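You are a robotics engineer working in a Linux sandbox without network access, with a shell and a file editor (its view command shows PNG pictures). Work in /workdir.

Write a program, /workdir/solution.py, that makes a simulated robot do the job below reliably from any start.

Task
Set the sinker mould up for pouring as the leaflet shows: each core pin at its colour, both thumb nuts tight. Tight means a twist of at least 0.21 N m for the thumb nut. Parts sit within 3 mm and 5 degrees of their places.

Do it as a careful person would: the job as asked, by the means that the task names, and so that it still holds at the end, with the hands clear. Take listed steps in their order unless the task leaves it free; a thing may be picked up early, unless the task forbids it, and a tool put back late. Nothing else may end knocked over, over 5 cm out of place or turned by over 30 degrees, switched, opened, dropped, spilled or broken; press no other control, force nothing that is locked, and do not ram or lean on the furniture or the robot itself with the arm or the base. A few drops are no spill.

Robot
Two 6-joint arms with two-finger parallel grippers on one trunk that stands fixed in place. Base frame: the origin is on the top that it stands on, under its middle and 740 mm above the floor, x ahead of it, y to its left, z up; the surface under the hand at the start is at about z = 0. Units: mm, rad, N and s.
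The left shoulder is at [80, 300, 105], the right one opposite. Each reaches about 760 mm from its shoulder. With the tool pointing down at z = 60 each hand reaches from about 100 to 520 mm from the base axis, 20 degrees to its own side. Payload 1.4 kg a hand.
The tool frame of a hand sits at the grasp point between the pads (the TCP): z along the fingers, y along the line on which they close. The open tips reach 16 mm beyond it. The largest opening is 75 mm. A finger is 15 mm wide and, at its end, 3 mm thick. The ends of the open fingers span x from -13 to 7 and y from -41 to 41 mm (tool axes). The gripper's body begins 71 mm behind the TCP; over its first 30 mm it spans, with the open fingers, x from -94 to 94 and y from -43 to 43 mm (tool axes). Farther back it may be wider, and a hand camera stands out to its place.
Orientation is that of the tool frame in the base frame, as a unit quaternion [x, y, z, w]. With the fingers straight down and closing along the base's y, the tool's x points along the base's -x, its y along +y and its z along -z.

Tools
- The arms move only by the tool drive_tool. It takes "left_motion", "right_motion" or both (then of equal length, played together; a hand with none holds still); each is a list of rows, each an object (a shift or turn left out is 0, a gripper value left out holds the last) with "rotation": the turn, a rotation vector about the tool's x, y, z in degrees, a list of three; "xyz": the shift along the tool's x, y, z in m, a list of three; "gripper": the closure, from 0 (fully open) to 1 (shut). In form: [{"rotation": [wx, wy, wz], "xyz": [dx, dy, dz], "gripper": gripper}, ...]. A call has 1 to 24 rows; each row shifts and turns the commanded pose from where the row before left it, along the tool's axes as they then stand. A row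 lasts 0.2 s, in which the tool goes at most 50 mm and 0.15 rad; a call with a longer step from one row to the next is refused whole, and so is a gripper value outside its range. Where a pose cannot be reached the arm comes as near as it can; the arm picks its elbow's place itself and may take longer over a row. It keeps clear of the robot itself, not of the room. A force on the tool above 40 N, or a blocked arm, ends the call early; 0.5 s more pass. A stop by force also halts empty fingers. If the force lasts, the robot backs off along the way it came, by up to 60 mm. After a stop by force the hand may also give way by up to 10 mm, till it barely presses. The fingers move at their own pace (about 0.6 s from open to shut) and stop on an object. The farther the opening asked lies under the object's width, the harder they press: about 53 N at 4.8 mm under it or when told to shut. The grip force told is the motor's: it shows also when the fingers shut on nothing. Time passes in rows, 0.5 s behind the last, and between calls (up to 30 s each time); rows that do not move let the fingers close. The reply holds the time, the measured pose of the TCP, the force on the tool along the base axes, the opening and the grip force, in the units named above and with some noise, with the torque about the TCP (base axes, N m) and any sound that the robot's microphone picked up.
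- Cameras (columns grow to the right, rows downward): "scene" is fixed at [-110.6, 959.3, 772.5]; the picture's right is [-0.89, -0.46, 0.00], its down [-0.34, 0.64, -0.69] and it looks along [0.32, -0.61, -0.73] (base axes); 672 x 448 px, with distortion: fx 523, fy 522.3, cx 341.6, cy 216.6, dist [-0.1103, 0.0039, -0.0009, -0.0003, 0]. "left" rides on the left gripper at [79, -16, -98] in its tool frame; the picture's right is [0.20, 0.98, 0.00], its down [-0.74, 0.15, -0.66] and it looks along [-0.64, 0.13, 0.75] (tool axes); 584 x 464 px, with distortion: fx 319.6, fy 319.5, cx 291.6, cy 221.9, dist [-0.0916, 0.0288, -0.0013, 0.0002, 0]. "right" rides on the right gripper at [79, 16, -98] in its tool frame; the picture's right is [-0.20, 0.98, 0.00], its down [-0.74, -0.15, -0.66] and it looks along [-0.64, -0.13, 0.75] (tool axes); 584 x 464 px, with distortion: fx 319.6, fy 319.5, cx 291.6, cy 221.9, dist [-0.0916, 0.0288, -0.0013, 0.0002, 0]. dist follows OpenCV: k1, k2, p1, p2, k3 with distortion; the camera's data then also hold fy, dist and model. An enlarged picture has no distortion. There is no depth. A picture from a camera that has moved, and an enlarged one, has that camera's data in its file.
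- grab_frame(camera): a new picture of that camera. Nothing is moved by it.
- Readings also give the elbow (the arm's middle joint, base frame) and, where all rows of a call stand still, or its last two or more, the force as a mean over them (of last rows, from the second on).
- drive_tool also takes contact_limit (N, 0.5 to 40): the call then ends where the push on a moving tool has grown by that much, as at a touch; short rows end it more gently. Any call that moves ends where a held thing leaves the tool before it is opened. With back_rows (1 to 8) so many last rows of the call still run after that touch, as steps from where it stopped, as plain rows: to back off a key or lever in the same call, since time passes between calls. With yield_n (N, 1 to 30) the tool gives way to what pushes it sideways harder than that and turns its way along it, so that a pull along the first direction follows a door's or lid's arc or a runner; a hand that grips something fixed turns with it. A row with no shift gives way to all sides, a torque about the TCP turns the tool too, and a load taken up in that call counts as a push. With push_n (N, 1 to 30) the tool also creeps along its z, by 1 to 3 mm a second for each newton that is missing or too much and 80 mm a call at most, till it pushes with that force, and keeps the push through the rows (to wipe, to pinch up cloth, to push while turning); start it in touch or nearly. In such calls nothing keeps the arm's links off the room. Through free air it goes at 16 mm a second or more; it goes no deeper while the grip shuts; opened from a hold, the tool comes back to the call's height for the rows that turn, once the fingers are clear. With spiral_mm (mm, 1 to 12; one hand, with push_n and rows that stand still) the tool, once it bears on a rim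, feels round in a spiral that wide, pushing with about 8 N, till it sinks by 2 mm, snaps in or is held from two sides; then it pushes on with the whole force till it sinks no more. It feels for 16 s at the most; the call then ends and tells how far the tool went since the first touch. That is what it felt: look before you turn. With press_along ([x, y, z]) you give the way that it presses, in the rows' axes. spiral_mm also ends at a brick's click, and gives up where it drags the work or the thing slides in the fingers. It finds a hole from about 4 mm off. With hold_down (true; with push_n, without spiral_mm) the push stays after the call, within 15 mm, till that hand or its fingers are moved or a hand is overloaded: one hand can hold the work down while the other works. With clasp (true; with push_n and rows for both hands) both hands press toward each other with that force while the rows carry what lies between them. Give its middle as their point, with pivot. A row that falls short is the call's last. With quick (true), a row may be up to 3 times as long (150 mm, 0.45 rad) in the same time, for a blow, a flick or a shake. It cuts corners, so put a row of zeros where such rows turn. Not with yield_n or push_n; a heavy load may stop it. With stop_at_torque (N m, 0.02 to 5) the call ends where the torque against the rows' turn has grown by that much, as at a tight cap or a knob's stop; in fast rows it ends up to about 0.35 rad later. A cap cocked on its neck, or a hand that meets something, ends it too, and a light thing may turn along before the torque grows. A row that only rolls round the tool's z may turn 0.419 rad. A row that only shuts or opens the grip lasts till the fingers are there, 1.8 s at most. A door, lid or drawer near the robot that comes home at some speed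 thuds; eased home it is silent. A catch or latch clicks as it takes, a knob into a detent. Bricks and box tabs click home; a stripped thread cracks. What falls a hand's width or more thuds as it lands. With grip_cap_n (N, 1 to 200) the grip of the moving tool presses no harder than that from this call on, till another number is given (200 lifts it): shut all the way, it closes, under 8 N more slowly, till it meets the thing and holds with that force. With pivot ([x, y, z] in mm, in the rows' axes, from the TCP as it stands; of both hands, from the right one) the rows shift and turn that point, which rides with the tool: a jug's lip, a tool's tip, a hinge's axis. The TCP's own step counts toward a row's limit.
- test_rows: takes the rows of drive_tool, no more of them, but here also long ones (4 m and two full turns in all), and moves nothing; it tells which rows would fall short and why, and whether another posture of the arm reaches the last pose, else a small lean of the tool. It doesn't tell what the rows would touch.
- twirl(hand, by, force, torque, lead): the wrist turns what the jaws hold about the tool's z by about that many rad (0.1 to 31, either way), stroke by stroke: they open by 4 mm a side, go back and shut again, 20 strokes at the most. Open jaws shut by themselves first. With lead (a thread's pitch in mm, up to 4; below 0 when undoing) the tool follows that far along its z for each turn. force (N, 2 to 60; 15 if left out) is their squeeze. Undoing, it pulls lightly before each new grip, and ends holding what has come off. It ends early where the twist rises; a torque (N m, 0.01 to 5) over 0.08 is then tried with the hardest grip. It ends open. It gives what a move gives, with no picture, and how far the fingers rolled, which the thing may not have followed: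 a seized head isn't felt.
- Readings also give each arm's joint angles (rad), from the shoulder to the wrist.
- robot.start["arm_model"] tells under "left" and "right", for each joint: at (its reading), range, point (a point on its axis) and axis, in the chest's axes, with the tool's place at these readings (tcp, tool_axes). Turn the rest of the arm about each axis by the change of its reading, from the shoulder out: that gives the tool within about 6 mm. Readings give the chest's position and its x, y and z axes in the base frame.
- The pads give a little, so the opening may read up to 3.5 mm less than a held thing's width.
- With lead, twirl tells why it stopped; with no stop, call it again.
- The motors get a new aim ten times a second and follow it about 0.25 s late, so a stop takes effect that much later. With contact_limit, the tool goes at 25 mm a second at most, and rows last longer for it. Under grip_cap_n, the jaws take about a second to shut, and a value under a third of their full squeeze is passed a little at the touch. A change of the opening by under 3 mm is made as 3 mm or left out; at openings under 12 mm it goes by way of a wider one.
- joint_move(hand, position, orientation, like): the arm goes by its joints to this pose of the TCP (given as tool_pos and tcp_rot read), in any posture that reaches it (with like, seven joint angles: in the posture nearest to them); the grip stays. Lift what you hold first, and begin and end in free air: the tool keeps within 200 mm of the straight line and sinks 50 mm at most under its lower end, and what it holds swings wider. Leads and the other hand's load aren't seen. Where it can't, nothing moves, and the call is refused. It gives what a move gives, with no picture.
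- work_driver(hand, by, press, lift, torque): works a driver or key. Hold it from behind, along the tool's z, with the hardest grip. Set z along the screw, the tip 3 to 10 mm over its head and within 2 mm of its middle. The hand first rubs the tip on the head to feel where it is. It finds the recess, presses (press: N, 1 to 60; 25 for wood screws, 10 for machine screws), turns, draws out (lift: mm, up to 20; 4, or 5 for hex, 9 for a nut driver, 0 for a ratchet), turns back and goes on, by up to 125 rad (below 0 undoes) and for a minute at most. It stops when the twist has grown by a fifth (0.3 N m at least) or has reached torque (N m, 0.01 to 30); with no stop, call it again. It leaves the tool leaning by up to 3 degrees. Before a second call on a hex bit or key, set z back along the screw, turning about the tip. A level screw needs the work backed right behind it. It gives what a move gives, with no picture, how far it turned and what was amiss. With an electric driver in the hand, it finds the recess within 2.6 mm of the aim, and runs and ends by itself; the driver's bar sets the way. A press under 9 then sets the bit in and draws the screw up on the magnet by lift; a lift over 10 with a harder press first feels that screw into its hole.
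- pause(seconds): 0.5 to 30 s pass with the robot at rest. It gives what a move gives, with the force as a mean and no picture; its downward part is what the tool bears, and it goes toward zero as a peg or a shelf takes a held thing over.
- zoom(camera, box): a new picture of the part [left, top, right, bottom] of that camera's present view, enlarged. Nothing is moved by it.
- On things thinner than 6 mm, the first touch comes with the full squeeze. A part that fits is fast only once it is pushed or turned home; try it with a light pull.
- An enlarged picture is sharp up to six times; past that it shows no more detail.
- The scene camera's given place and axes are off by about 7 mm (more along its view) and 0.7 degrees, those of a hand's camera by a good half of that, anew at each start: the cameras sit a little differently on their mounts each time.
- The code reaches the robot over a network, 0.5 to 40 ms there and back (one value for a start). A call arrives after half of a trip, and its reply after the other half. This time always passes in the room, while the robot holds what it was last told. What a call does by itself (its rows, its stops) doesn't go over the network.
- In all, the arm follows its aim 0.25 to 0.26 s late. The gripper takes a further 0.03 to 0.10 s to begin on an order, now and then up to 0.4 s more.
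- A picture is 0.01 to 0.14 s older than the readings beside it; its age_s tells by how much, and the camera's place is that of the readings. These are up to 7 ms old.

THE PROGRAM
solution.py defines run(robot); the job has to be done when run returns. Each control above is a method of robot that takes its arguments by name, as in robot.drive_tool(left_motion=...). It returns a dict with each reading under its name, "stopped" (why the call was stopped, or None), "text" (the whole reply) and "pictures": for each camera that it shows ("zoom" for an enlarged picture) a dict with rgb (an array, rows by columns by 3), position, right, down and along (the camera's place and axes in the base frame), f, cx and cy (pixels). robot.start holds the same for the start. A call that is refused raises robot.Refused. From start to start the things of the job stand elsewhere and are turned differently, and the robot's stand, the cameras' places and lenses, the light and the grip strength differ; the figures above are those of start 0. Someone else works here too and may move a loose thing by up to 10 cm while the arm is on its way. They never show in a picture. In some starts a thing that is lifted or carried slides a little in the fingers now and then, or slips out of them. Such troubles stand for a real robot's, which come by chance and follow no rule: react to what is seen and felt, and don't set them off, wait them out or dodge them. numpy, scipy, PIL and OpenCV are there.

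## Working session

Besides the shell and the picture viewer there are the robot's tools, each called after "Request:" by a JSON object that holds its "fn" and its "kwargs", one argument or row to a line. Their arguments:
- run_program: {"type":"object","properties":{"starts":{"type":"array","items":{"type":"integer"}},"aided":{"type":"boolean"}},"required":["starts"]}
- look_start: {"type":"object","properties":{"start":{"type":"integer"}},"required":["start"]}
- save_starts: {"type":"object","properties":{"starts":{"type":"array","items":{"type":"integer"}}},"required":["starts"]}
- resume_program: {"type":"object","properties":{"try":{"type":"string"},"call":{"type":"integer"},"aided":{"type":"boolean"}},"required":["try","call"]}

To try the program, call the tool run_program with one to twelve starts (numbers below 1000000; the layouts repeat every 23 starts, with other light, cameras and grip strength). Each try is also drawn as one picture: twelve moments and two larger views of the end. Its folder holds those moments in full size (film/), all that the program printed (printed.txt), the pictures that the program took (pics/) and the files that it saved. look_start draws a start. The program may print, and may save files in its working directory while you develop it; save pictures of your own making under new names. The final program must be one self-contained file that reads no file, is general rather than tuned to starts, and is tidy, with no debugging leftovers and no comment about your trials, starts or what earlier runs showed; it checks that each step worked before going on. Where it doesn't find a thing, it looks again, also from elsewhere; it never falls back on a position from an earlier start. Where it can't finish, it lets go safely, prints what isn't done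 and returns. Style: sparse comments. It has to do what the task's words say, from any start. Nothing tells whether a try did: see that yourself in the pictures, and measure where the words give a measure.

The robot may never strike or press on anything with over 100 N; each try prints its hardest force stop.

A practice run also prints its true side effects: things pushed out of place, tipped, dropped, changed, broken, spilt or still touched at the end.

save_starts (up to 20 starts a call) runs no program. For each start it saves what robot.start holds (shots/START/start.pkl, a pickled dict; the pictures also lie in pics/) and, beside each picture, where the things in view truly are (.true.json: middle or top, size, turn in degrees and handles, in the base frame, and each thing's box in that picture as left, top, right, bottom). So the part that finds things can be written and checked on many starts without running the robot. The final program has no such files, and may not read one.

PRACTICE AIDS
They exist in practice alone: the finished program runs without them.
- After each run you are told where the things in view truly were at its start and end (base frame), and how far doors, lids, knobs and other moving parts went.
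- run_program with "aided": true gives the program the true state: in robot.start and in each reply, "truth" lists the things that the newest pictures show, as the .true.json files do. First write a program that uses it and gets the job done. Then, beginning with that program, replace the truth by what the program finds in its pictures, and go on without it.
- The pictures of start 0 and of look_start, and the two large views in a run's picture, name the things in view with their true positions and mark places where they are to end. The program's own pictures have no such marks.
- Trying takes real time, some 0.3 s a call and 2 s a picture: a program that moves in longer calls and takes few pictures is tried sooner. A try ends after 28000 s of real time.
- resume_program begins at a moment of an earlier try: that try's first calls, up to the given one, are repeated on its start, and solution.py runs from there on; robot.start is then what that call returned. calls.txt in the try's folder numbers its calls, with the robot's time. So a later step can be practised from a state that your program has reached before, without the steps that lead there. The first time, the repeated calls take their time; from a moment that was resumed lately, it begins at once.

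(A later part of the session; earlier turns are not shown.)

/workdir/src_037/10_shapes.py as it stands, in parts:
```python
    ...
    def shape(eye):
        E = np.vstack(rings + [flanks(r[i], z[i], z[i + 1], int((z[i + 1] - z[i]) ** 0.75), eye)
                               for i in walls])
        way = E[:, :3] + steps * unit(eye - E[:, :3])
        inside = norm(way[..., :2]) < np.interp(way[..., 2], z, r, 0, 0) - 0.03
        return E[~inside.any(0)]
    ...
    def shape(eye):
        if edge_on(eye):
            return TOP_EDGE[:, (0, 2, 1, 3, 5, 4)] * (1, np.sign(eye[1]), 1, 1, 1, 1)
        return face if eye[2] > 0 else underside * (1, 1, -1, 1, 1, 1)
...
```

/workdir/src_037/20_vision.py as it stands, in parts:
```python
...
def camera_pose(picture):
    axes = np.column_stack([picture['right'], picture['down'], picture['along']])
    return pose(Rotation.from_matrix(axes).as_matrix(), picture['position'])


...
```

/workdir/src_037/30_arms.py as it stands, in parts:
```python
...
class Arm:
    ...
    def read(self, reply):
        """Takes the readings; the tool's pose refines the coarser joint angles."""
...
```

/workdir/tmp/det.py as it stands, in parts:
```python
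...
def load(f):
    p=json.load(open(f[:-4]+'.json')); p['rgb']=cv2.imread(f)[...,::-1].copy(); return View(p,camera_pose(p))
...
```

Request:
{"fn": "run_program", "kwargs": {
  "starts": [158,159,160,161,162,163,164,165,166,167,168,169]
}}

```text
start 158: the program ran to its end; ended at 1406 s after 992 calls; force stops 0; side effects: none; picture: runs/037_start158/film.png
truly, at the start (base frame, mm): steel dowel middle [389.0, 638.0, 14.0], turned 125.0 degrees; steel dowel middle [201.0, 248.0, 14.0], turned -3.0 degrees; red core pin middle [210.0, 470.0, 14.0], turned 143.0 degrees; yellow core pin middle [243.0, 639.0, 7.0], turned 110.0 degrees; blue core pin middle [193.0, 547.0, 14.0], turned 92.0 degrees; mould top middle [405.0, 356.0, 8.0], turned 85.0 degrees; steel spacer middle [92.0, 465.0, 5.0], turned -75.0 degrees; steel spacer middle [85.0, 180.0, 5.0], turned -101.0 degrees; thumb nut middle [416.0, 215.0, 8.0], turned -125.0 degrees; thumb nut middle [307.0, 145.0, 8.0], turned -87.0 degrees; red sight bead middle [417.0, -180.0, 10.0], turned -90.0 degrees; large brass ring middle [352.0, -175.0, 5.0], turned -90.0 degrees; sinker mould leaflet middle [568.0, 408.0, 133.0], turned -92.0 degrees; black band middle [277.0, -185.0, 5.0], turned -90.0 degrees; orange crown middle [377.0, -95.0, 15.0], turned -90.0 degrees; small steel ring middle [207.0, -170.0, 5.0], turned -90.0 degrees
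truly, at the end (base frame, mm): steel dowel middle [295.0, 414.0, 27.0], turned 124.0 degrees; steel dowel middle [295.0, 306.0, 27.0], turned 42.0 degrees; red core pin middle [266.0, 393.0, 26.0], turned -90.0 degrees; yellow core pin middle [266.0, 360.0, 26.0], turned 89.0 degrees; blue core pin middle [266.0, 327.0, 26.0], turned -90.0 degrees; mould top middle [282.0, 360.0, 34.0], turned -90.0 degrees; steel spacer middle [276.0, 288.0, 47.0], turned -117.0 degrees; steel spacer middle [276.0, 432.0, 47.0], turned -10.0 degrees; thumb nut middle [276.0, 288.0, 59.0], turned -105.0 degrees; thumb nut middle [276.0, 432.0, 59.0], turned -53.0 degrees; pin board middle [307.0, 541.0, 10.0], turned -93.0 degrees; red sight bead middle [417.0, -180.0, 10.0], turned -90.0 degrees; orange crown middle [377.0, -95.0, 15.0], turned -90.0 degrees; float stem middle [222.0, 60.0, 86.0], turned -90.0 degrees; pike float leaflet middle [581.0, -65.0, 133.0], turned -90.0 degrees; sinker mould leaflet middle [568.0, 408.0, 133.0], turned -92.0 degrees
The mould is set up.

start 159: the program ran to its end; ended at 1410 s after 1020 calls; force stops 0; side effects: none; picture: runs/037_start159/film.png
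truly, at the start (base frame, mm): steel dowel middle [401.0, 26.0, 14.0], turned -3.0 degrees; steel dowel middle [130.0, 274.0, 14.0], turned -137.0 degrees; red core pin middle [264.0, 335.0, 14.0], turned -108.0 degrees; yellow core pin middle [277.0, 442.0, 9.0], turned 141.0 degrees; mould top middle [373.0, 164.0, 8.0], turned 87.0 degrees; steel spacer middle [160.0, 108.0, 5.0], turned -7.0 degrees; steel spacer middle [431.0, 217.0, 5.0], turned -80.0 degrees; thumb nut middle [294.0, 17.0, 8.0], turned -82.0 degrees; thumb nut middle [399.0, -19.0, 8.0], turned -127.0 degrees; orange crown middle [377.0, -295.0, 15.0], turned -90.0 degrees; white collar middle [367.0, -225.0, 5.0], turned -90.0 degrees; red sight bead middle [417.0, -380.0, 10.0], turned -90.0 degrees; pin board middle [322.0, 363.0, 10.0], turned -108.0 degrees; large brass ring middle [352.0, -375.0, 5.0], turned -90.0 degrees; lime antenna middle [382.0, -140.0, 38.0], turned -90.0 degrees; pike float leaflet middle [581.0, -265.0, 133.0], turned -90.0 degrees
truly, at the end (base frame, mm): steel dowel middle [295.0, 106.0, 27.0], turned -4.0 degrees; steel dowel middle [295.0, 214.0, 27.0], turned 164.0 degrees; red core pin middle [266.0, 193.0, 26.0], turned -90.0 degrees; yellow core pin middle [267.0, 160.0, 26.0], turned -90.0 degrees; blue core pin middle [267.0, 127.0, 26.0], turned -90.0 degrees; mould top middle [282.0, 160.0, 34.0], turned -90.0 degrees; steel spacer middle [277.0, 88.0, 47.0], turned 19.0 degrees; steel spacer middle [276.0, 232.0, 47.0], turned -65.0 degrees; thumb nut middle [276.0, 232.0, 59.0], turned -46.0 degrees; thumb nut middle [276.0, 88.0, 59.0], turned -49.0 degrees; float stem middle [222.0, -140.0, 86.0], turned -90.0 degrees; black band middle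 [277.0, -385.0, 5.0], turned -90.0 degrees; orange crown middle [377.0, -295.0, 15.0], turned -90.0 degrees; balsa belly middle [302.0, -140.0, 34.0], turned -90.0 degrees; pin board middle [322.0, 363.0, 10.0], turned -108.0 degrees; large brass ring middle [352.0, -375.0, 5.0], turned -90.0 degrees
The mould is set up.

start 160: the program ran to its end; ended at 1339 s after 1101 calls; force stops 0; side effects: none; picture: runs/037_start160/film.png
truly, at the start (base frame, mm): steel dowel middle [295.0, 115.0, 14.0], turned 34.0 degrees; steel dowel middle [130.0, 103.0, 14.0], turned -89.0 degrees; red core pin middle [245.0, 221.0, 6.0], turned -97.0 degrees; yellow core pin middle [144.0, 377.0, 6.0], turned 30.0 degrees; blue core pin middle [259.0, 316.0, 15.0], turned -93.0 degrees; mould top middle [354.0, 127.0, 8.0], turned -92.0 degrees; steel spacer middle [323.0, -102.0, 5.0], turned -29.0 degrees; steel spacer middle [269.0, -73.0, 5.0], turned 25.0 degrees; thumb nut middle [308.0, -23.0, 8.0], turned 106.0 degrees; thumb nut middle [185.0, -36.0, 8.0], turned 38.0 degrees; pike float leaflet middle [531.0, -315.0, 133.0], turned -90.0 degrees; orange crown middle [327.0, -345.0, 15.0], turned -90.0 degrees; pin board middle [306.0, 313.0, 10.0], turned -93.0 degrees; white collar middle [317.0, -275.0, 5.0], turned -90.0 degrees; red sight bead middle [367.0, -430.0, 10.0], turned -90.0 degrees; balsa belly middle [252.0, -190.0, 34.0], turned -90.0 degrees
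truly, at the end (base frame, mm): steel dowel middle [245.0, 164.0, 27.0], turned -11.0 degrees; steel dowel middle [245.0, 56.0, 27.0], turned 17.0 degrees; red core pin middle [217.0, 143.0, 26.0], turned -90.0 degrees; yellow core pin middle [218.0, 110.0, 26.0], turned -90.0 degrees; blue core pin middle [217.0, 77.0, 26.0], turned -90.0 degrees; mould top middle [232.0, 110.0, 34.0], turned -90.0 degrees; steel spacer middle [227.0, 182.0, 47.0], turned 62.0 degrees; steel spacer middle [226.0, 37.0, 47.0], turned 70.0 degrees; thumb nut middle [226.0, 38.0, 59.0], turned 95.0 degrees; thumb nut middle [226.0, 182.0, 59.0], turned 71.0 degrees; balsa belly middle [252.0, -190.0, 34.0], turned -90.0 degrees; float stem middle [172.0, -190.0, 86.0], turned -90.0 degrees; orange crown middle [327.0, -345.0, 15.0], turned -90.0 degrees; lime antenna middle [332.0, -190.0, 38.0], turned -90.0 degrees; white collar middle [317.0, -275.0, 5.0], turned -90.0 degrees; pin board middle [306.0, 313.0, 10.0], turned -93.0 degrees
The mould is set up.

start 161: the program ran to its end; ended at 1654 s after 1193 calls; force stops 0; side effects: none; picture: runs/037_start161/film.png
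truly, at the start (base frame, mm): steel dowel middle [99.0, 586.0, 14.0], turned -172.0 degrees; steel dowel middle [318.0, 629.0, 14.0], turned -160.0 degrees; red core pin middle [79.0, 460.0, 6.0], turned 133.0 degrees; yellow core pin middle [199.0, 674.0, 6.0], turned 85.0 degrees; blue core pin middle [273.0, 537.0, 15.0], turned -87.0 degrees; mould top middle [384.0, 224.0, 8.0], turned 81.0 degrees; steel spacer middle [340.0, 357.0, 5.0], turned 159.0 degrees; steel spacer middle [68.0, 132.0, 5.0], turned 43.0 degrees; thumb nut middle [279.0, 192.0, 8.0], turned 82.0 degrees; thumb nut middle [224.0, 159.0, 8.0], turned -119.0 degrees; red sight bead middle [417.0, -180.0, 10.0], turned -90.0 degrees; large brass ring middle [352.0, -175.0, 5.0], turned -90.0 degrees; black band middle [277.0, -185.0, 5.0], turned -90.0 degrees; sinker mould leaflet middle [551.0, 434.0, 133.0], turned -88.0 degrees; orange crown middle [377.0, -95.0, 15.0], turned -90.0 degrees; lime antenna middle [382.0, 60.0, 38.0], turned -90.0 degrees
truly, at the end (base frame, mm): steel dowel middle [295.0, 414.0, 27.0], turned 54.0 degrees; steel dowel middle [295.0, 306.0, 27.0], turned 109.0 degrees; red core pin middle [267.0, 393.0, 26.0], turned -90.0 degrees; yellow core pin middle [267.0, 360.0, 26.0], turned -90.0 degrees; blue core pin middle [267.0, 327.0, 26.0], turned -90.0 degrees; mould top middle [282.0, 360.0, 34.0], turned -90.0 degrees; steel spacer middle [276.0, 432.0, 47.0], turned -170.0 degrees; steel spacer middle [276.0, 288.0, 47.0], turned 152.0 degrees; thumb nut middle [276.0, 432.0, 59.0], turned 126.0 degrees; thumb nut middle [276.0, 288.0, 59.0], turned -99.0 degrees; black band middle [277.0, -185.0, 5.0], turned -90.0 degrees; small steel ring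 middle [207.0, -170.0, 5.0], turned -90.0 degrees; large brass ring middle [352.0, -175.0, 5.0], turned -90.0 degrees; pin board middle [320.0, 539.0, 10.0], turned -87.0 degrees; red sight bead middle [417.0, -180.0, 10.0], turned -90.0 degrees; orange crown middle [377.0, -95.0, 15.0], turned -90.0 degrees
The mould is set up.

start 162: the program ran to its end; ended at 1398 s after 1016 calls; force stops 0; side effects: none; picture: runs/037_start162/film.png
truly, at the start (base frame, mm): red core pin middle [274.0, 405.0, 14.0], turned -92.0 degrees; yellow core pin middle [225.0, 563.0, 6.0], turned 135.0 degrees; blue core pin middle [276.0, 449.0, 15.0], turned -92.0 degrees; mould top middle [391.0, 138.0, 8.0], turned -108.0 degrees; steel spacer middle [384.0, 307.0, 5.0], turned -158.0 degrees; steel spacer middle [156.0, 218.0, 5.0], turned 37.0 degrees; thumb nut middle [280.0, 106.0, 8.0], turned -93.0 degrees; thumb nut middle [184.0, 38.0, 8.0], turned -66.0 degrees; red sight bead middle [417.0, -280.0, 10.0], turned -90.0 degrees; large brass ring middle [352.0, -275.0, 5.0], turned -90.0 degrees; orange crown middle [377.0, -195.0, 15.0], turned -90.0 degrees; sinker mould leaflet middle [566.0, 265.0, 133.0], turned -90.0 degrees; black band middle [277.0, -285.0, 5.0], turned -90.0 degrees; pin board middle [323.0, 447.0, 10.0], turned -92.0 degrees; white collar middle [367.0, -125.0, 5.0], turned -90.0 degrees; pike float leaflet middle [581.0, -165.0, 133.0], turned -90.0 degrees
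truly, at the end (base frame, mm): steel dowel middle [295.0, 206.0, 27.0], turned -151.0 degrees; steel dowel middle [295.0, 314.0, 27.0], turned 111.0 degrees; red core pin middle [267.0, 293.0, 26.0], turned -90.0 degrees; yellow core pin middle [266.0, 260.0, 26.0], turned -90.0 degrees; blue core pin middle [267.0, 227.0, 26.0], turned -90.0 degrees; mould top middle [281.0, 260.0, 34.0], turned -90.0 degrees; steel spacer middle [276.0, 188.0, 47.0], turned 170.0 degrees; steel spacer middle [276.0, 332.0, 47.0], turned 60.0 degrees; thumb nut middle [276.0, 332.0, 59.0], turned -60.0 degrees; thumb nut middle [276.0, 188.0, 59.0], turned -108.0 degrees; black band middle [277.0, -285.0, 5.0], turned -90.0 degrees; small steel ring middle [207.0, -270.0, 5.0], turned -90.0 degrees; large brass ring middle [352.0, -275.0, 5.0], turned -90.0 degrees; orange crown middle [377.0, -195.0, 15.0], turned -90.0 degrees; red sight bead middle [417.0, -280.0, 10.0], turned -90.0 degrees; pin board middle [323.0, 447.0, 10.0], turned -92.0 degrees
The mould is set up.

start 163: the program ran to its end; ended at 1318 s after 960 calls; force stops 0; side effects: none; picture: runs/037_start163/film.png
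truly, at the start (base frame, mm): steel dowel middle [278.0, 477.0, 5.0], turned 180.0 degrees; steel dowel middle [245.0, 620.0, 22.0], turned 94.0 degrees; red core pin middle [191.0, 453.0, 8.0], turned -146.0 degrees; yellow core pin middle [78.0, 647.0, 6.0], turned 47.0 degrees; blue core pin middle [93.0, 502.0, 6.0], turned 14.0 degrees; mould top middle [398.0, 346.0, 8.0], turned -93.0 degrees; steel spacer middle [383.0, 213.0, 5.0], turned 11.0 degrees; steel spacer middle [435.0, 156.0, 5.0], turned 113.0 degrees; thumb nut middle [225.0, 213.0, 8.0], turned -112.0 degrees; thumb nut middle [265.0, 157.0, 8.0], turned 44.0 degrees; red sight bead middle [417.0, -180.0, 10.0], turned -90.0 degrees; large brass ring middle [352.0, -175.0, 5.0], turned -90.0 degrees; sinker mould leaflet middle [573.0, 379.0, 133.0], turned -92.0 degrees; black band middle [277.0, -185.0, 5.0], turned -90.0 degrees; orange crown middle [377.0, -95.0, 15.0], turned -90.0 degrees; lime antenna middle [382.0, 60.0, 38.0], turned -90.0 degrees
truly, at the end (base frame, mm): steel dowel middle [295.0, 414.0, 27.0], turned 115.0 degrees; steel dowel middle [295.0, 306.0, 27.0], turned 140.0 degrees; red core pin middle [267.0, 393.0, 26.0], turned -89.0 degrees; yellow core pin middle [267.0, 360.0, 26.0], turned -90.0 degrees; blue core pin middle [267.0, 327.0, 26.0], turned -90.0 degrees; mould top middle [281.0, 360.0, 34.0], turned -90.0 degrees; steel spacer middle [276.0, 433.0, 47.0], turned 56.0 degrees; steel spacer middle [276.0, 288.0, 47.0], turned 114.0 degrees; thumb nut middle [276.0, 288.0, 59.0], turned -108.0 degrees; thumb nut middle [276.0, 432.0, 59.0], turned 64.0 degrees; black band middle [277.0, -185.0, 5.0], turned -90.0 degrees; small steel ring middle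 [207.0, -170.0, 5.0], turned -90.0 degrees; large brass ring middle [352.0, -175.0, 5.0], turned -90.0 degrees; pin board middle [307.0, 585.0, 10.0], turned -89.0 degrees; red sight bead middle [417.0, -180.0, 10.0], turned -90.0 degrees; orange crown middle [377.0, -95.0, 15.0], turned -90.0 degrees
The mould is set up.

start 164: the program ran to its end; ended at 1546 s after 1552 calls; force stops 0; side effects: none; picture: runs/037_start164/film.png
truly, at the start (base frame, mm): steel dowel middle [551.0, 277.0, 14.0], turned 30.0 degrees; steel dowel middle [394.0, 14.0, 14.0], turned -106.0 degrees; red core pin middle [270.0, 80.0, 15.0], turned -5.0 degrees; yellow core pin middle [159.0, 236.0, 6.0], turned 140.0 degrees; blue core pin middle [106.0, 0.0, 6.0], turned 178.0 degrees; mould top middle [335.0, 312.0, 8.0], turned -9.0 degrees; steel spacer middle [452.0, 12.0, 5.0], turned -78.0 degrees; steel spacer middle [492.0, 69.0, 5.0], turned -160.0 degrees; thumb nut middle [414.0, -91.0, 8.0], turned -145.0 degrees; thumb nut middle [410.0, -214.0, 8.0], turned -32.0 degrees; lime antenna middle [432.0, -290.0, 38.0], turned -90.0 degrees; balsa belly middle [352.0, -290.0, 34.0], turned -90.0 degrees; peg board middle [354.0, -290.0, 17.0], turned -90.0 degrees; white collar middle [417.0, -375.0, 5.0], turned -90.0 degrees; float stem middle [272.0, -290.0, 86.0], turned -90.0 degrees; pin board middle [357.0, 197.0, 10.0], turned -90.0 degrees
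truly, at the end (base frame, mm): steel dowel middle [345.0, -44.0, 27.0], turned -135.0 degrees; steel dowel middle [345.0, 64.0, 27.0], turned -2.0 degrees; red core pin middle [317.0, 43.0, 26.0], turned -90.0 degrees; yellow core pin middle [317.0, 10.0, 26.0], turned -90.0 degrees; blue core pin middle [317.0, -23.0, 26.0], turned -90.0 degrees; mould top middle [332.0, 10.0, 34.0], turned -90.0 degrees; steel spacer middle [326.0, 82.0, 47.0], turned -163.0 degrees; steel spacer middle [326.0, -63.0, 47.0], turned -176.0 degrees; thumb nut middle [326.0, 82.0, 59.0], turned -128.0 degrees; thumb nut middle [326.0, -62.0, 59.0], turned -26.0 degrees; float stem middle [272.0, -290.0, 86.0], turned -90.0 degrees; balsa belly middle [352.0, -290.0, 34.0], turned -90.0 degrees; peg board middle [354.0, -290.0, 17.0], turned -90.0 degrees; lime antenna middle [432.0, -290.0, 38.0], turned -90.0 degrees; pin board middle [357.0, 197.0, 10.0], turned -90.0 degrees; white collar middle [417.0, -375.0, 5.0], turned -90.0 degrees
The mould is set up.

start 165: the program ran to its end; ended at 1311 s after 947 calls; force stops 0; side effects: none; picture: runs/037_start165/film.png
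truly, at the start (base frame, mm): steel dowel middle [201.0, 448.0, 14.0], turned 30.0 degrees; steel dowel middle [448.0, 646.0, 14.0], turned 53.0 degrees; red core pin middle [173.0, 576.0, 9.0], turned -118.0 degrees; yellow core pin middle [225.0, 669.0, 6.0], turned 19.0 degrees; blue core pin middle [355.0, 634.0, 6.0], turned -81.0 degrees; mould top middle [398.0, 315.0, 8.0], turned 85.0 degrees; steel spacer middle [123.0, 477.0, 5.0], turned 74.0 degrees; steel spacer middle [170.0, 311.0, 5.0], turned 98.0 degrees; thumb nut middle [274.0, 207.0, 8.0], turned -105.0 degrees; thumb nut middle [333.0, 144.0, 8.0], turned -41.0 degrees; red sight bead middle [417.0, -180.0, 10.0], turned -90.0 degrees; large brass ring middle [352.0, -175.0, 5.0], turned -90.0 degrees; black band middle [277.0, -185.0, 5.0], turned -90.0 degrees; sinker mould leaflet middle [581.0, 400.0, 133.0], turned -89.0 degrees; orange crown middle [377.0, -95.0, 15.0], turned -90.0 degrees; balsa belly middle [302.0, 60.0, 34.0], turned -90.0 degrees
truly, at the end (base frame, mm): steel dowel middle [295.0, 414.0, 27.0], turned -15.0 degrees; steel dowel middle [295.0, 306.0, 27.0], turned -66.0 degrees; red core pin middle [266.0, 393.0, 26.0], turned -90.0 degrees; yellow core pin middle [267.0, 360.0, 26.0], turned -90.0 degrees; blue core pin middle [267.0, 327.0, 26.0], turned -90.0 degrees; mould top middle [282.0, 360.0, 34.0], turned -90.0 degrees; steel spacer middle [276.0, 432.0, 47.0], turned 108.0 degrees; steel spacer middle [276.0, 288.0, 47.0], turned 68.0 degrees; thumb nut middle [276.0, 432.0, 59.0], turned -72.0 degrees; thumb nut middle [276.0, 288.0, 59.0], turned -54.0 degrees; black band middle [277.0, -185.0, 5.0], turned -90.0 degrees; pin board middle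 [289.0, 543.0, 10.0], turned -90.0 degrees; red sight bead middle [417.0, -180.0, 10.0], turned -90.0 degrees; orange crown middle [377.0, -95.0, 15.0], turned -90.0 degrees; balsa belly middle [302.0, 60.0, 34.0], turned -90.0 degrees; pike float leaflet middle [581.0, -65.0, 133.0], turned -90.0 degrees
The mould is set up.

start 166: the program ran to its end; ended at 1274 s after 872 calls; force stops 0; side effects: none; picture: runs/037_start166/film.png
truly, at the start (base frame, mm): steel dowel middle [163.0, 499.0, 14.0], turned -103.0 degrees; steel dowel middle [385.0, 678.0, 14.0], turned -175.0 degrees; red core pin middle [174.0, 430.0, 8.0], turned -121.0 degrees; yellow core pin middle [258.0, 600.0, 14.0], turned -2.0 degrees; blue core pin middle [113.0, 559.0, 6.0], turned -106.0 degrees; mould top middle [396.0, 366.0, 8.0], turned 79.0 degrees; steel spacer middle [400.0, 168.0, 5.0], turned 43.0 degrees; steel spacer middle [313.0, 130.0, 5.0], turned 51.0 degrees; thumb nut middle [255.0, 194.0, 8.0], turned -115.0 degrees; thumb nut middle [406.0, 219.0, 8.0], turned -114.0 degrees; red sight bead middle [417.0, -180.0, 10.0], turned -90.0 degrees; large brass ring middle [352.0, -175.0, 5.0], turned -90.0 degrees; sinker mould leaflet middle [564.0, 395.0, 133.0], turned -90.0 degrees; black band middle [277.0, -185.0, 5.0], turned -90.0 degrees; orange crown middle [377.0, -95.0, 15.0], turned -90.0 degrees; peg board middle [304.0, 60.0, 17.0], turned -90.0 degrees
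truly, at the end (base frame, mm): steel dowel middle [295.0, 306.0, 27.0], turned -119.0 degrees; steel dowel middle [295.0, 414.0, 27.0], turned -162.0 degrees; red core pin middle [267.0, 393.0, 26.0], turned -90.0 degrees; yellow core pin middle [266.0, 360.0, 26.0], turned -90.0 degrees; blue core pin middle [267.0, 327.0, 26.0], turned -89.0 degrees; mould top middle [281.0, 360.0, 34.0], turned -90.0 degrees; steel spacer middle [276.0, 433.0, 47.0], turned 42.0 degrees; steel spacer middle [276.0, 288.0, 47.0], turned 20.0 degrees; thumb nut middle [276.0, 432.0, 59.0], turned -96.0 degrees; thumb nut middle [276.0, 288.0, 59.0], turned -94.0 degrees; red sight bead middle [417.0, -180.0, 10.0], turned -90.0 degrees; pin board middle [324.0, 558.0, 10.0], turned -91.0 degrees; orange crown middle [377.0, -95.0, 15.0], turned -90.0 degrees; float stem middle [222.0, 60.0, 86.0], turned -90.0 degrees; balsa belly middle [302.0, 60.0, 34.0], turned -90.0 degrees; pike float leaflet middle [581.0, -65.0, 133.0], turned -90.0 degrees
The mould is set up.

start 167: the program ran to its end; ended at 1210 s after 876 calls; force stops 0; side effects: none; picture: runs/037_start167/film.png
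truly, at the start (base frame, mm): steel dowel middle [269.0, 585.0, 22.0], turned 63.0 degrees; steel dowel middle [250.0, 701.0, 14.0], turned -77.0 degrees; red core pin middle [6.0, 451.0, 6.0], turned 94.0 degrees; yellow core pin middle [38.0, 656.0, 6.0], turned 117.0 degrees; blue core pin middle [126.0, 612.0, 9.0], turned -92.0 degrees; mould top middle [334.0, 383.0, 8.0], turned -79.0 degrees; steel spacer middle [306.0, 181.0, 5.0], turned -86.0 degrees; steel spacer middle [99.0, 413.0, 5.0], turned 25.0 degrees; thumb nut middle [183.0, 241.0, 8.0], turned 147.0 degrees; thumb nut middle [331.0, 240.0, 8.0], turned 22.0 degrees; sinker mould leaflet middle [528.0, 416.0, 133.0], turned -92.0 degrees; red sight bead middle [367.0, -130.0, 10.0], turned -90.0 degrees; lime antenna middle [332.0, 110.0, 38.0], turned -90.0 degrees; large brass ring middle [302.0, -125.0, 5.0], turned -90.0 degrees; black band middle [227.0, -135.0, 5.0], turned -90.0 degrees; peg board middle [254.0, 110.0, 17.0], turned -90.0 degrees
truly, at the end (base frame, mm): steel dowel middle [245.0, 356.0, 27.0], turned 48.0 degrees; steel dowel middle [245.0, 464.0, 27.0], turned -106.0 degrees; red core pin middle [217.0, 443.0, 26.0], turned -90.0 degrees; yellow core pin middle [216.0, 410.0, 26.0], turned -90.0 degrees; blue core pin middle [216.0, 377.0, 26.0], turned -90.0 degrees; mould top middle [231.0, 410.0, 34.0], turned -90.0 degrees; steel spacer middle [226.0, 338.0, 47.0], turned -130.0 degrees; steel spacer middle [226.0, 482.0, 47.0], turned -36.0 degrees; thumb nut middle [226.0, 338.0, 59.0], turned 136.0 degrees; thumb nut middle [226.0, 482.0, 59.0], turned 80.0 degrees; pin board middle [262.0, 592.0, 10.0], turned -94.0 degrees; black band middle [227.0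, -135.0, 5.0], turned -90.0 degrees; large brass ring middle [302.0, -125.0, 5.0], turned -90.0 degrees; red sight bead middle [367.0, -130.0, 10.0], turned -90.0 degrees; orange crown middle [327.0, -45.0, 15.0], turned -90.0 degrees; sinker mould leaflet middle [528.0, 416.0, 133.0], turned -92.0 degrees
The mould is set up.

start 168: the program ran to its end; ended at 1356 s after 1059 calls; force stops 0; side effects: none; picture: runs/037_start168/film.png
truly, at the start (base frame, mm): steel dowel middle [234.0, 538.0, 22.0], turned -68.0 degrees; steel dowel middle [140.0, 356.0, 14.0], turned -170.0 degrees; red core pin middle [206.0, 387.0, 15.0], turned 172.0 degrees; yellow core pin middle [107.0, 643.0, 6.0], turned -12.0 degrees; blue core pin middle [167.0, 578.0, 15.0], turned -103.0 degrees; mould top middle [399.0, 358.0, 8.0], turned -92.0 degrees; steel spacer middle [288.0, 187.0, 5.0], turned -169.0 degrees; steel spacer middle [411.0, 209.0, 5.0], turned 175.0 degrees; thumb nut middle [358.0, 211.0, 8.0], turned -81.0 degrees; thumb nut middle [130.0, 209.0, 8.0], turned -5.0 degrees; red sight bead middle [417.0, -180.0, 10.0], turned -90.0 degrees; large brass ring middle [352.0, -175.0, 5.0], turned -90.0 degrees; sinker mould leaflet middle [561.0, 385.0, 133.0], turned -93.0 degrees; black band middle [277.0, -185.0, 5.0], turned -90.0 degrees; orange crown middle [377.0, -95.0, 15.0], turned -90.0 degrees; lime antenna middle [382.0, 60.0, 38.0], turned -90.0 degrees
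truly, at the end (base frame, mm): steel dowel middle [295.0, 414.0, 27.0], turned 99.0 degrees; red core pin middle [267.0, 393.0, 26.0], turned -89.0 degrees; yellow core pin middle [266.0, 360.0, 26.0], turned -90.0 degrees; blue core pin middle [267.0, 327.0, 26.0], turned -90.0 degrees; mould top middle [282.0, 360.0, 34.0], turned -90.0 degrees; steel spacer middle [276.0, 433.0, 47.0], turned -125.0 degrees; thumb nut middle [276.0, 288.0, 59.0], turned -64.0 degrees; thumb nut middle [276.0, 432.0, 59.0], turned 30.0 degrees; pin board middle [212.0, 568.0, 10.0], turned -103.0 degrees; black band middle [277.0, -185.0, 5.0], turned -90.0 degrees; small steel ring middle [207.0, -170.0, 5.0], turned -90.0 degrees; large brass ring middle [352.0, -175.0, 5.0], turned -90.0 degrees; red sight bead middle [417.0, -180.0, 10.0], turned -90.0 degrees; orange crown middle [377.0, -95.0, 15.0], turned -90.0 degrees; white collar middle [367.0, -25.0, 5.0], turned -90.0 degrees; float stem middle [222.0, 60.0, 86.0], turned -90.0 degrees
The mould is set up.

start 169: the program ran to its end; ended at 1595 s after 1121 calls; force stops 0; side effects: none; picture: runs/037_start169/film.png
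truly, at the start (base frame, mm): steel dowel middle [222.0, 0.0, 14.0], turned -125.0 degrees; steel dowel middle [352.0, -87.0, 22.0], turned -115.0 degrees; red core pin middle [222.0, 76.0, 9.0], turned 87.0 degrees; yellow core pin middle [179.0, 201.0, 6.0], turned 74.0 degrees; blue core pin middle [56.0, 105.0, 6.0], turned 84.0 degrees; mould top middle [426.0, -1.0, 8.0], turned -98.0 degrees; steel spacer middle [494.0, -124.0, 5.0], turned 115.0 degrees; steel spacer middle [132.0, -46.0, 5.0], turned 42.0 degrees; thumb nut middle [424.0, -137.0, 8.0], turned -104.0 degrees; thumb nut middle [196.0, -184.0, 8.0], turned 104.0 degrees; lime antenna middle [432.0, -290.0, 38.0], turned -90.0 degrees; balsa belly middle [352.0, -290.0, 34.0], turned -90.0 degrees; peg board middle [354.0, -290.0, 17.0], turned -90.0 degrees; float stem middle [272.0, -290.0, 86.0], turned -90.0 degrees; white collar middle [417.0, -375.0, 5.0], turned -90.0 degrees; pin board middle [357.0, 197.0, 10.0], turned -90.0 degrees
truly, at the end (base frame, mm): red core pin middle [317.0, 43.0, 26.0], turned -91.0 degrees; yellow core pin middle [317.0, 10.0, 26.0], turned -90.0 degrees; blue core pin middle [317.0, -23.0, 26.0], turned -90.0 degrees; mould top middle [331.0, 10.0, 34.0], turned -90.0 degrees; steel spacer middle [326.0, 82.0, 47.0], turned 59.0 degrees; thumb nut middle [326.0, 82.0, 59.0], turned 172.0 degrees; thumb nut middle [326.0, -62.0, 59.0], turned 110.0 degrees; small steel ring middle [257.0, -520.0, 5.0], turned -90.0 degrees; float stem middle [272.0, -290.0, 86.0], turned -90.0 degrees; pin board middle [357.0, 197.0, 10.0], turned -90.0 degrees; black band middle [327.0, -535.0, 5.0], turned -90.0 degrees; balsa belly middle [352.0, -290.0, 34.0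], turned -90.0 degrees; large brass ring middle [402.0, -525.0, 5.0], turned -90.0 degrees; peg board middle [354.0, -290.0, 17.0], turned -90.0 degrees; orange crown middle [427.0, -445.0, 15.0], turned -90.0 degrees; white collar middle [417.0, -375.0, 5.0], turned -90.0 degrees
The mould is set up.
```

```bash
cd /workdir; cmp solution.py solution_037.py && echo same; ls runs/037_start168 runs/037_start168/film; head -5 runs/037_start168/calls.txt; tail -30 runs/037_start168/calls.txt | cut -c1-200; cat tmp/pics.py
```

```text
same
runs/037_start168:
calls.txt
film
film.png
pics
printed.txt
solution.py

runs/037_start168/film:
00_0s.png
01_46s.png
02_83s.png
03_137s.png
04_199s.png
05_313s.png
06_438s.png
07_641s.png
08_752s.png
09_938s.png
10_1104s.png
11_1356s.png
1 2.6 s joint_move
2 2.7 s test_rows
3 5.2 s drive_tool
4 6.0 s joint_move
5 6.0 s test_rows
1030 1319.1 s test_rows
1031 1323.0 s drive_tool
1032 1323.1 s test_rows
1033 1326.6 s drive_tool
1034 1329.4 s drive_tool
1035 1330.4 s drive_tool
1036 1331.3 s drive_tool
1037 1332.5 s drive_tool
1038 1333.6 s drive_tool
1039 1334.7 s drive_tool
1040 1335.9 s drive_tool
1041 1337.0 s drive_tool
1042 1338.2 s drive_tool
1043 1339.3 s drive_tool
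1044 1340.4 s drive_tool
1045 1341.6 s drive_tool
1046 1342.7 s drive_tool
1047 1343.8 s drive_tool
1048 1345.0 s drive_tool
1049 1346.1 s drive_tool
1050 1347.2 s drive_tool
1051 1348.4 s drive_tool
1052 1349.3 s drive_tool
1053 1350.5 s drive_tool
1054 1350.5 s test_rows
1055 1352.8 s drive_tool
1056 1352.8 s grab_frame
1057 1352.9 s zoom
1058 1353.0 s test_rows
1059 1355.6 s drive_tool
# pics.py run t0 t1 [every] : lists pictures by time, and makes a montage
import sys,glob,cv2,numpy as np
d='/workdir/runs/'+sys.argv[1]; t0,t1=map(float,sys.argv[2:4]); most=int(sys.argv[4]) if len(sys.argv)>4 else 16
C=[l.split() for l in open(d+'/calls.txt')]; P=[c for c in C if c[3] in('zoom','grab_frame')]
fs=sorted((f for f in glob.glob(d+'/pics/*.png') if '/000_' not in f),key=lambda f:int(f.split('/')[-1].split('_')[0]))
S=[(c,f) for c,f in zip(P,fs) if t0<=float(c[1])<=t1 and (len(sys.argv)<6 or sys.argv[5] in f)]
print(len(P),len(fs),len(S)); S=[S[i] for i in sorted(set(np.linspace(0,len(S)-1,min(most,len(S))).round().astype(int)))]
ims=[]
for c,f in S:
    im=cv2.resize(cv2.imread(f),(320,254),interpolation=cv2.INTER_AREA); cv2.putText(im,f"{c[0]} {c[1]}s {f.split('/')[-1][:-4]}",(3,14),0,.45,(0,255,255),1); ims.append(im)
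ims+=[ims[0]*0]*(-len(ims)%4); cv2.imwrite('/workdir/tmp/m.png',np.vstack([np.hstack(ims[i:i+4]) for i in range(0,len(ims),4)]))
```

View /workdir/runs/037_start168/film.png

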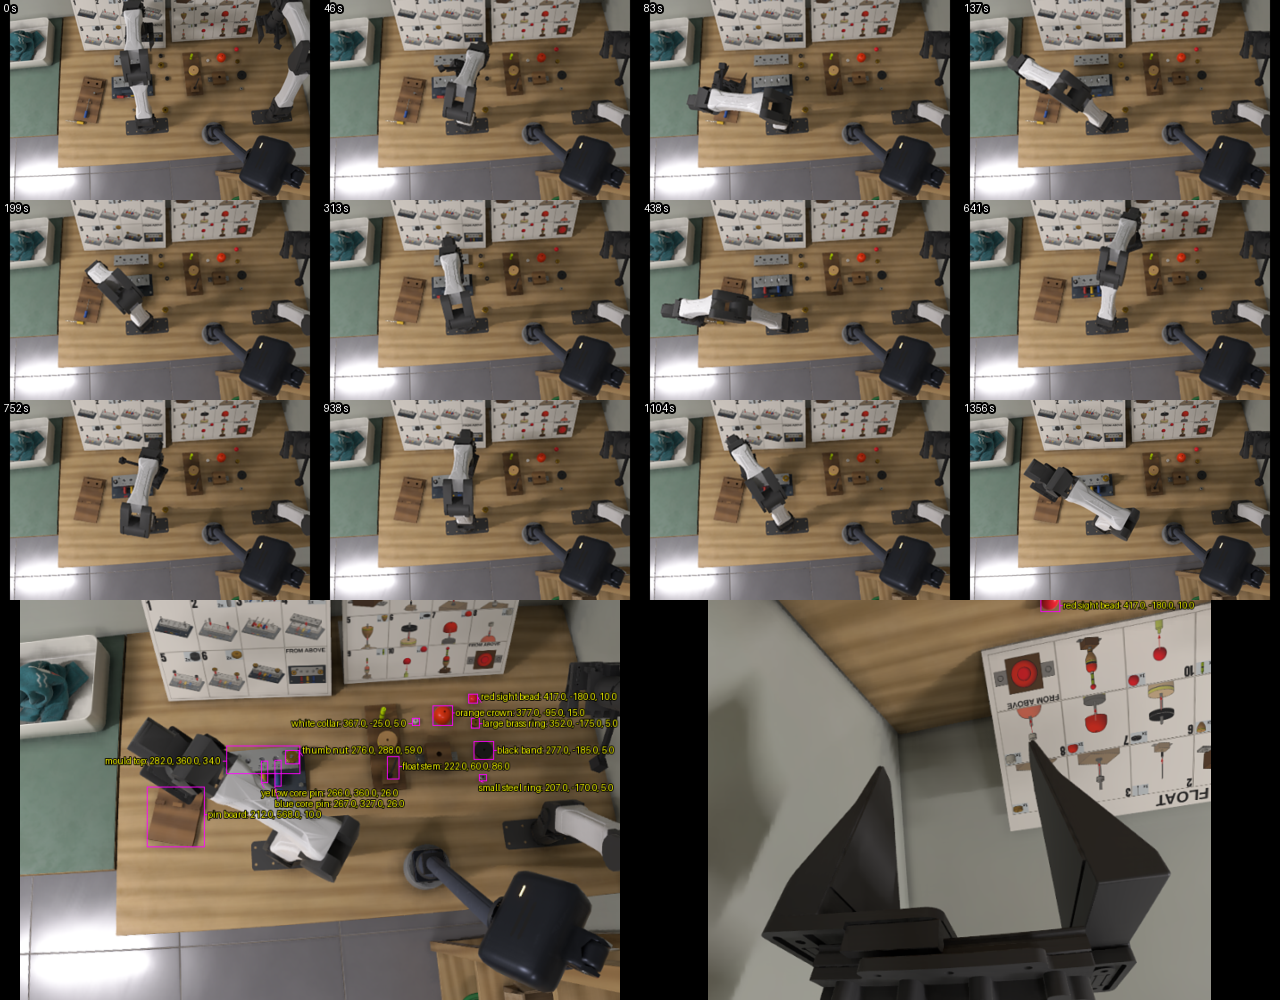

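View /workdir/runs/037_start169/film.png

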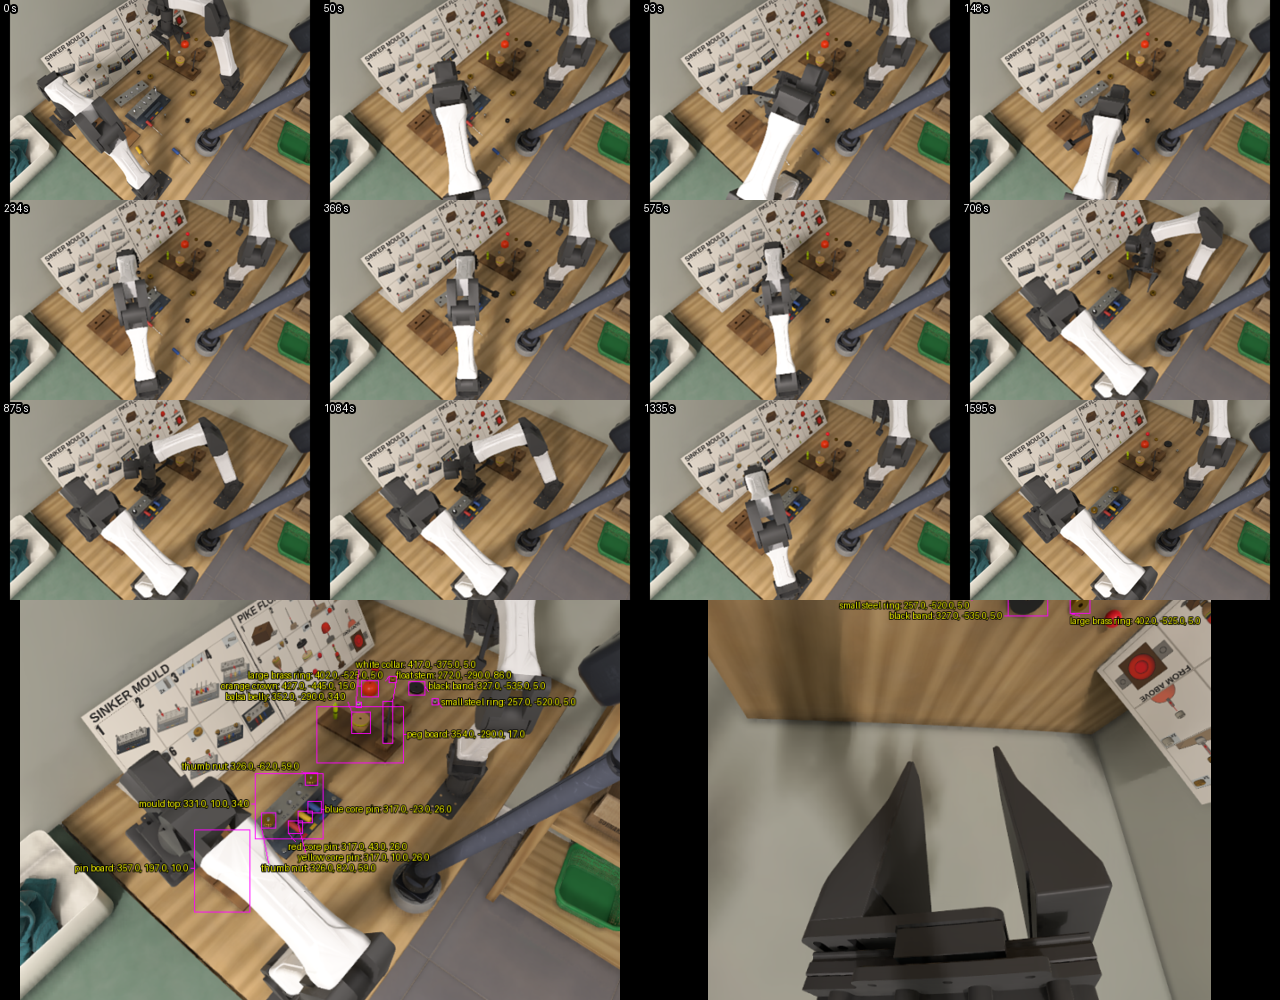

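```bash
cd /workdir && cat > tmp/t.py <<'EOF'
import glob,json,cv2,numpy as np,sys
M={168:(282,360),169:(332,10)}
rows=[]
for s,(mx,my) in M.items():
    d=f'/workdir/runs/037_start{s}'
    fs=sorted((f for f in glob.glob(d+'/pics/*.png') if '/000_' not in f),key=lambda f:int(f.split('/')[-1].split('_')[0]))
    C=[l.split() for l in open(d+'/calls.txt')]; P=[c for c in C if c[3] in('zoom','grab_frame')]
    good=[]
    for c,f in zip(P,fs):
        if 'zoom' in f or 'scene' in f: continue
        j=json.load(open(f[:-4]+'.json')); R=np.column_stack([j['right'],j['down'],j['along']])
        pts=np.array([(mx+a,my+b,42) for a in(-70,30) for b in(-90,90)]); q=(pts-j['position'])@R; uv=q[:,:2]/q[:,2:]*j['f']+[j['cx'],j['cy']]
        if (q[:,2]>0).all() and (uv>0).all() and (uv<[584,464]).all(): good.append((float(c[1]),f,uv))
    print(s,len(P),len(fs),[round(g[0]) for g in good])
    pick=[min(good,key=lambda g:abs(g[0]-t)) for t in ({168:(330,560,720,1360),169:(380,620,900,1600)}[s])]
    ims=[]
    for t,f,uv in pick:
        im=cv2.imread(f); lo=np.clip(uv.min(0)-30,0,None).astype(int); hi=(uv.max(0)+30).astype(int)
        c=im[lo[1]:hi[1],lo[0]:hi[0]]; k=min(400/c.shape[1],380/c.shape[0]); c=cv2.resize(c,None,fx=k,fy=k,interpolation=cv2.INTER_CUBIC)
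        o=np.zeros((380,400,3),np.uint8); o[:c.shape[0],:c.shape[1]]=c[:380,:400]; cv2.putText(o,f'{s} {t:.0f}s',(3,16),0,.55,(0,255,255),1); ims.append(o)
    rows.append(np.hstack(ims))
cv2.imwrite('/workdir/tmp/m.png',np.vstack(rows))
EOF
python tmp/t.py
```

```text
168 240 240 [17, 37, 45, 49, 59, 66, 70, 283, 293, 313, 492, 519, 1079, 1081, 1111, 1137, 1163, 1192, 1216, 1242, 1267, 1294]
169 311 311 [26, 33, 42, 56, 61, 67, 72, 77, 124, 159, 195, 355, 382, 448, 553, 553, 553, 641, 648, 666, 686, 690, 711, 716, 851, 1095, 1172, 1183, 1193, 1244, 1270, 1296, 1324, 1359, 1385, 1410, 1437, 1525, 1591]
```

View /workdir/tmp/m.png

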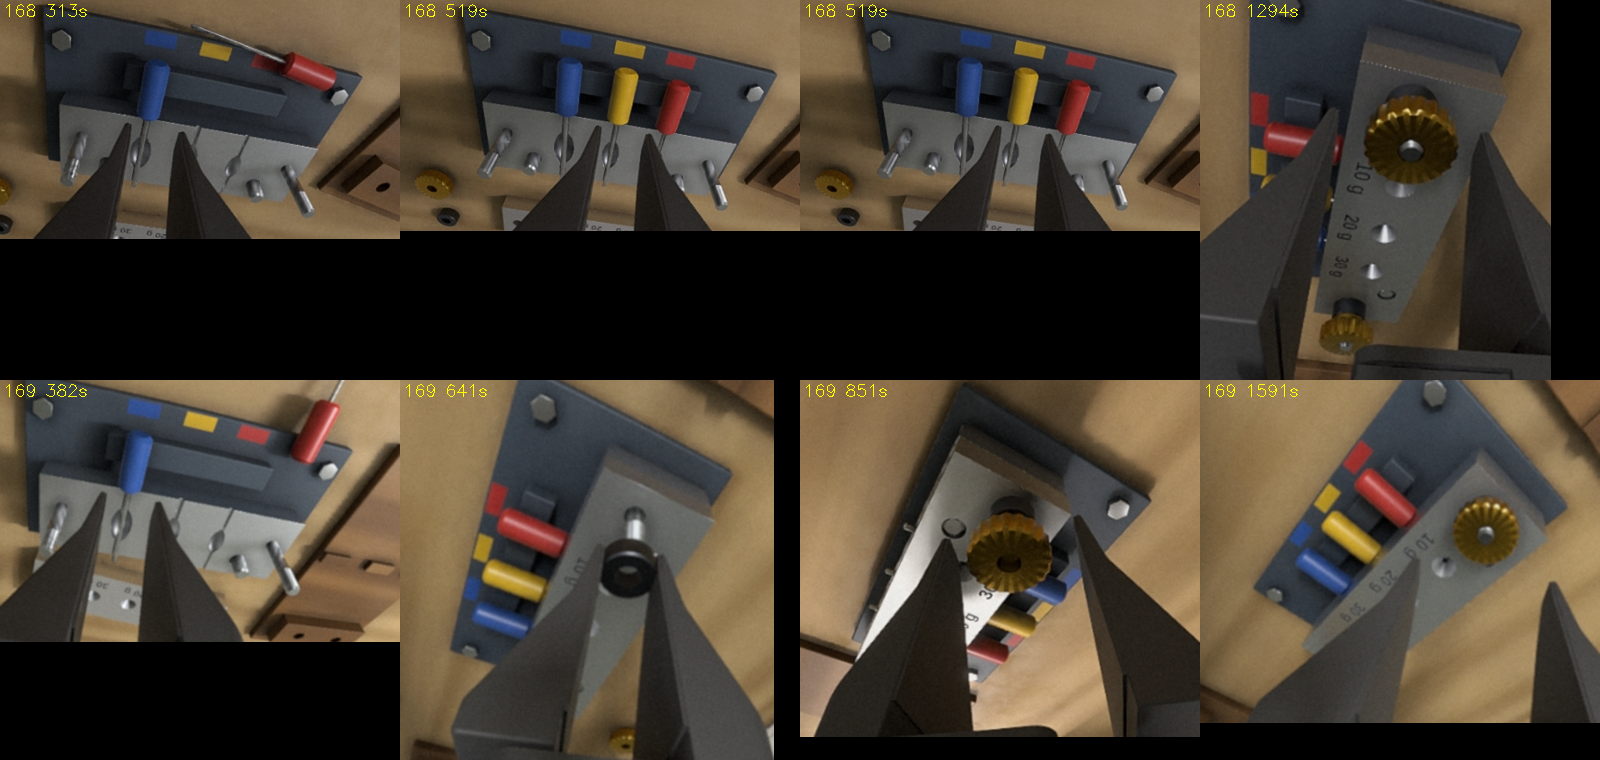

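```bash
cd /workdir && cat > tmp/t.py <<'EOF'
import glob,json,cv2,numpy as np,sys
M={158:(282,360),159:(282,160),160:(232,110),161:(282,360),162:(282,260),163:(282,360),164:(332,10),165:(282,360),166:(282,360),167:(232,410),168:(282,360),169:(332,10)}
ims=[]
for s,(mx,my) in M.items():
    d=f'/workdir/runs/037_start{s}'
    fs=sorted((f for f in glob.glob(d+'/pics/*.png') if '/000_' not in f),key=lambda f:int(f.split('/')[-1].split('_')[0]))
    C=[l.split() for l in open(d+'/calls.txt')]; P=[c for c in C if c[3] in('zoom','grab_frame')]
    print(s,'scene looks at',[round(float(c[1])) for c,f in zip(P,fs) if 'scene' in f], 'joint moves',[round(float(c[1])) for c in C if c[3]=='joint_move'][:0], open(d+'/printed.txt').read().strip())
    c,f=[(c,f) for c,f in zip(P,fs) if 'zoom' not in f and 'scene' not in f][-1]
    j=json.load(open(f[:-4]+'.json')); R=np.column_stack([j['right'],j['down'],j['along']])
    pts=np.array([(mx+a,my+b,42) for a in(-75,30) for b in(-90,90)]); q=(pts-j['position'])@R; uv=q[:,:2]/q[:,2:]*j['f']+[j['cx'],j['cy']]
    im=cv2.imread(f); lo=np.clip(uv.min(0)-20,0,None).astype(int); hi=(uv.max(0)+20).astype(int)
    k0=im[lo[1]:hi[1],lo[0]:hi[0]]; k=min(340/k0.shape[1],320/k0.shape[0]); k0=cv2.resize(k0,None,fx=k,fy=k,interpolation=cv2.INTER_CUBIC)
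    o=np.zeros((320,340,3),np.uint8); o[:k0.shape[0],:k0.shape[1]]=k0[:320,:340]; cv2.putText(o,f'{s} {c[1]}s',(3,16),0,.55,(0,255,255),1); ims.append(o)
cv2.imwrite('/workdir/tmp/m.png',np.vstack([np.hstack(ims[i:i+4]) for i in (0,4,8)]))
EOF
python tmp/t.py
```

```text
158 scene looks at [9, 11, 91, 161] joint moves [] The mould is set up.
159 scene looks at [8, 11, 90, 158] joint moves [] The mould is set up.
160 scene looks at [9, 11, 100] joint moves [] The mould is set up.
161 scene looks at [8, 11, 86] joint moves [] The mould is set up.
162 scene looks at [8, 17, 118, 190] joint moves [] The mould is set up.
163 scene looks at [8, 16, 74] joint moves [] The mould is set up.
164 scene looks at [9, 11, 99, 673] joint moves [] The mould is set up.
165 scene looks at [8, 11, 90] joint moves [] The mould is set up.
166 scene looks at [8, 11, 93] joint moves [] The mould is set up.
167 scene looks at [9, 11, 84] joint moves [] The mould is set up.
168 scene looks at [9, 19, 87] joint moves [] The mould is set up.
169 scene looks at [9, 11, 99, 174, 667] joint moves [] The mould is set up.
```

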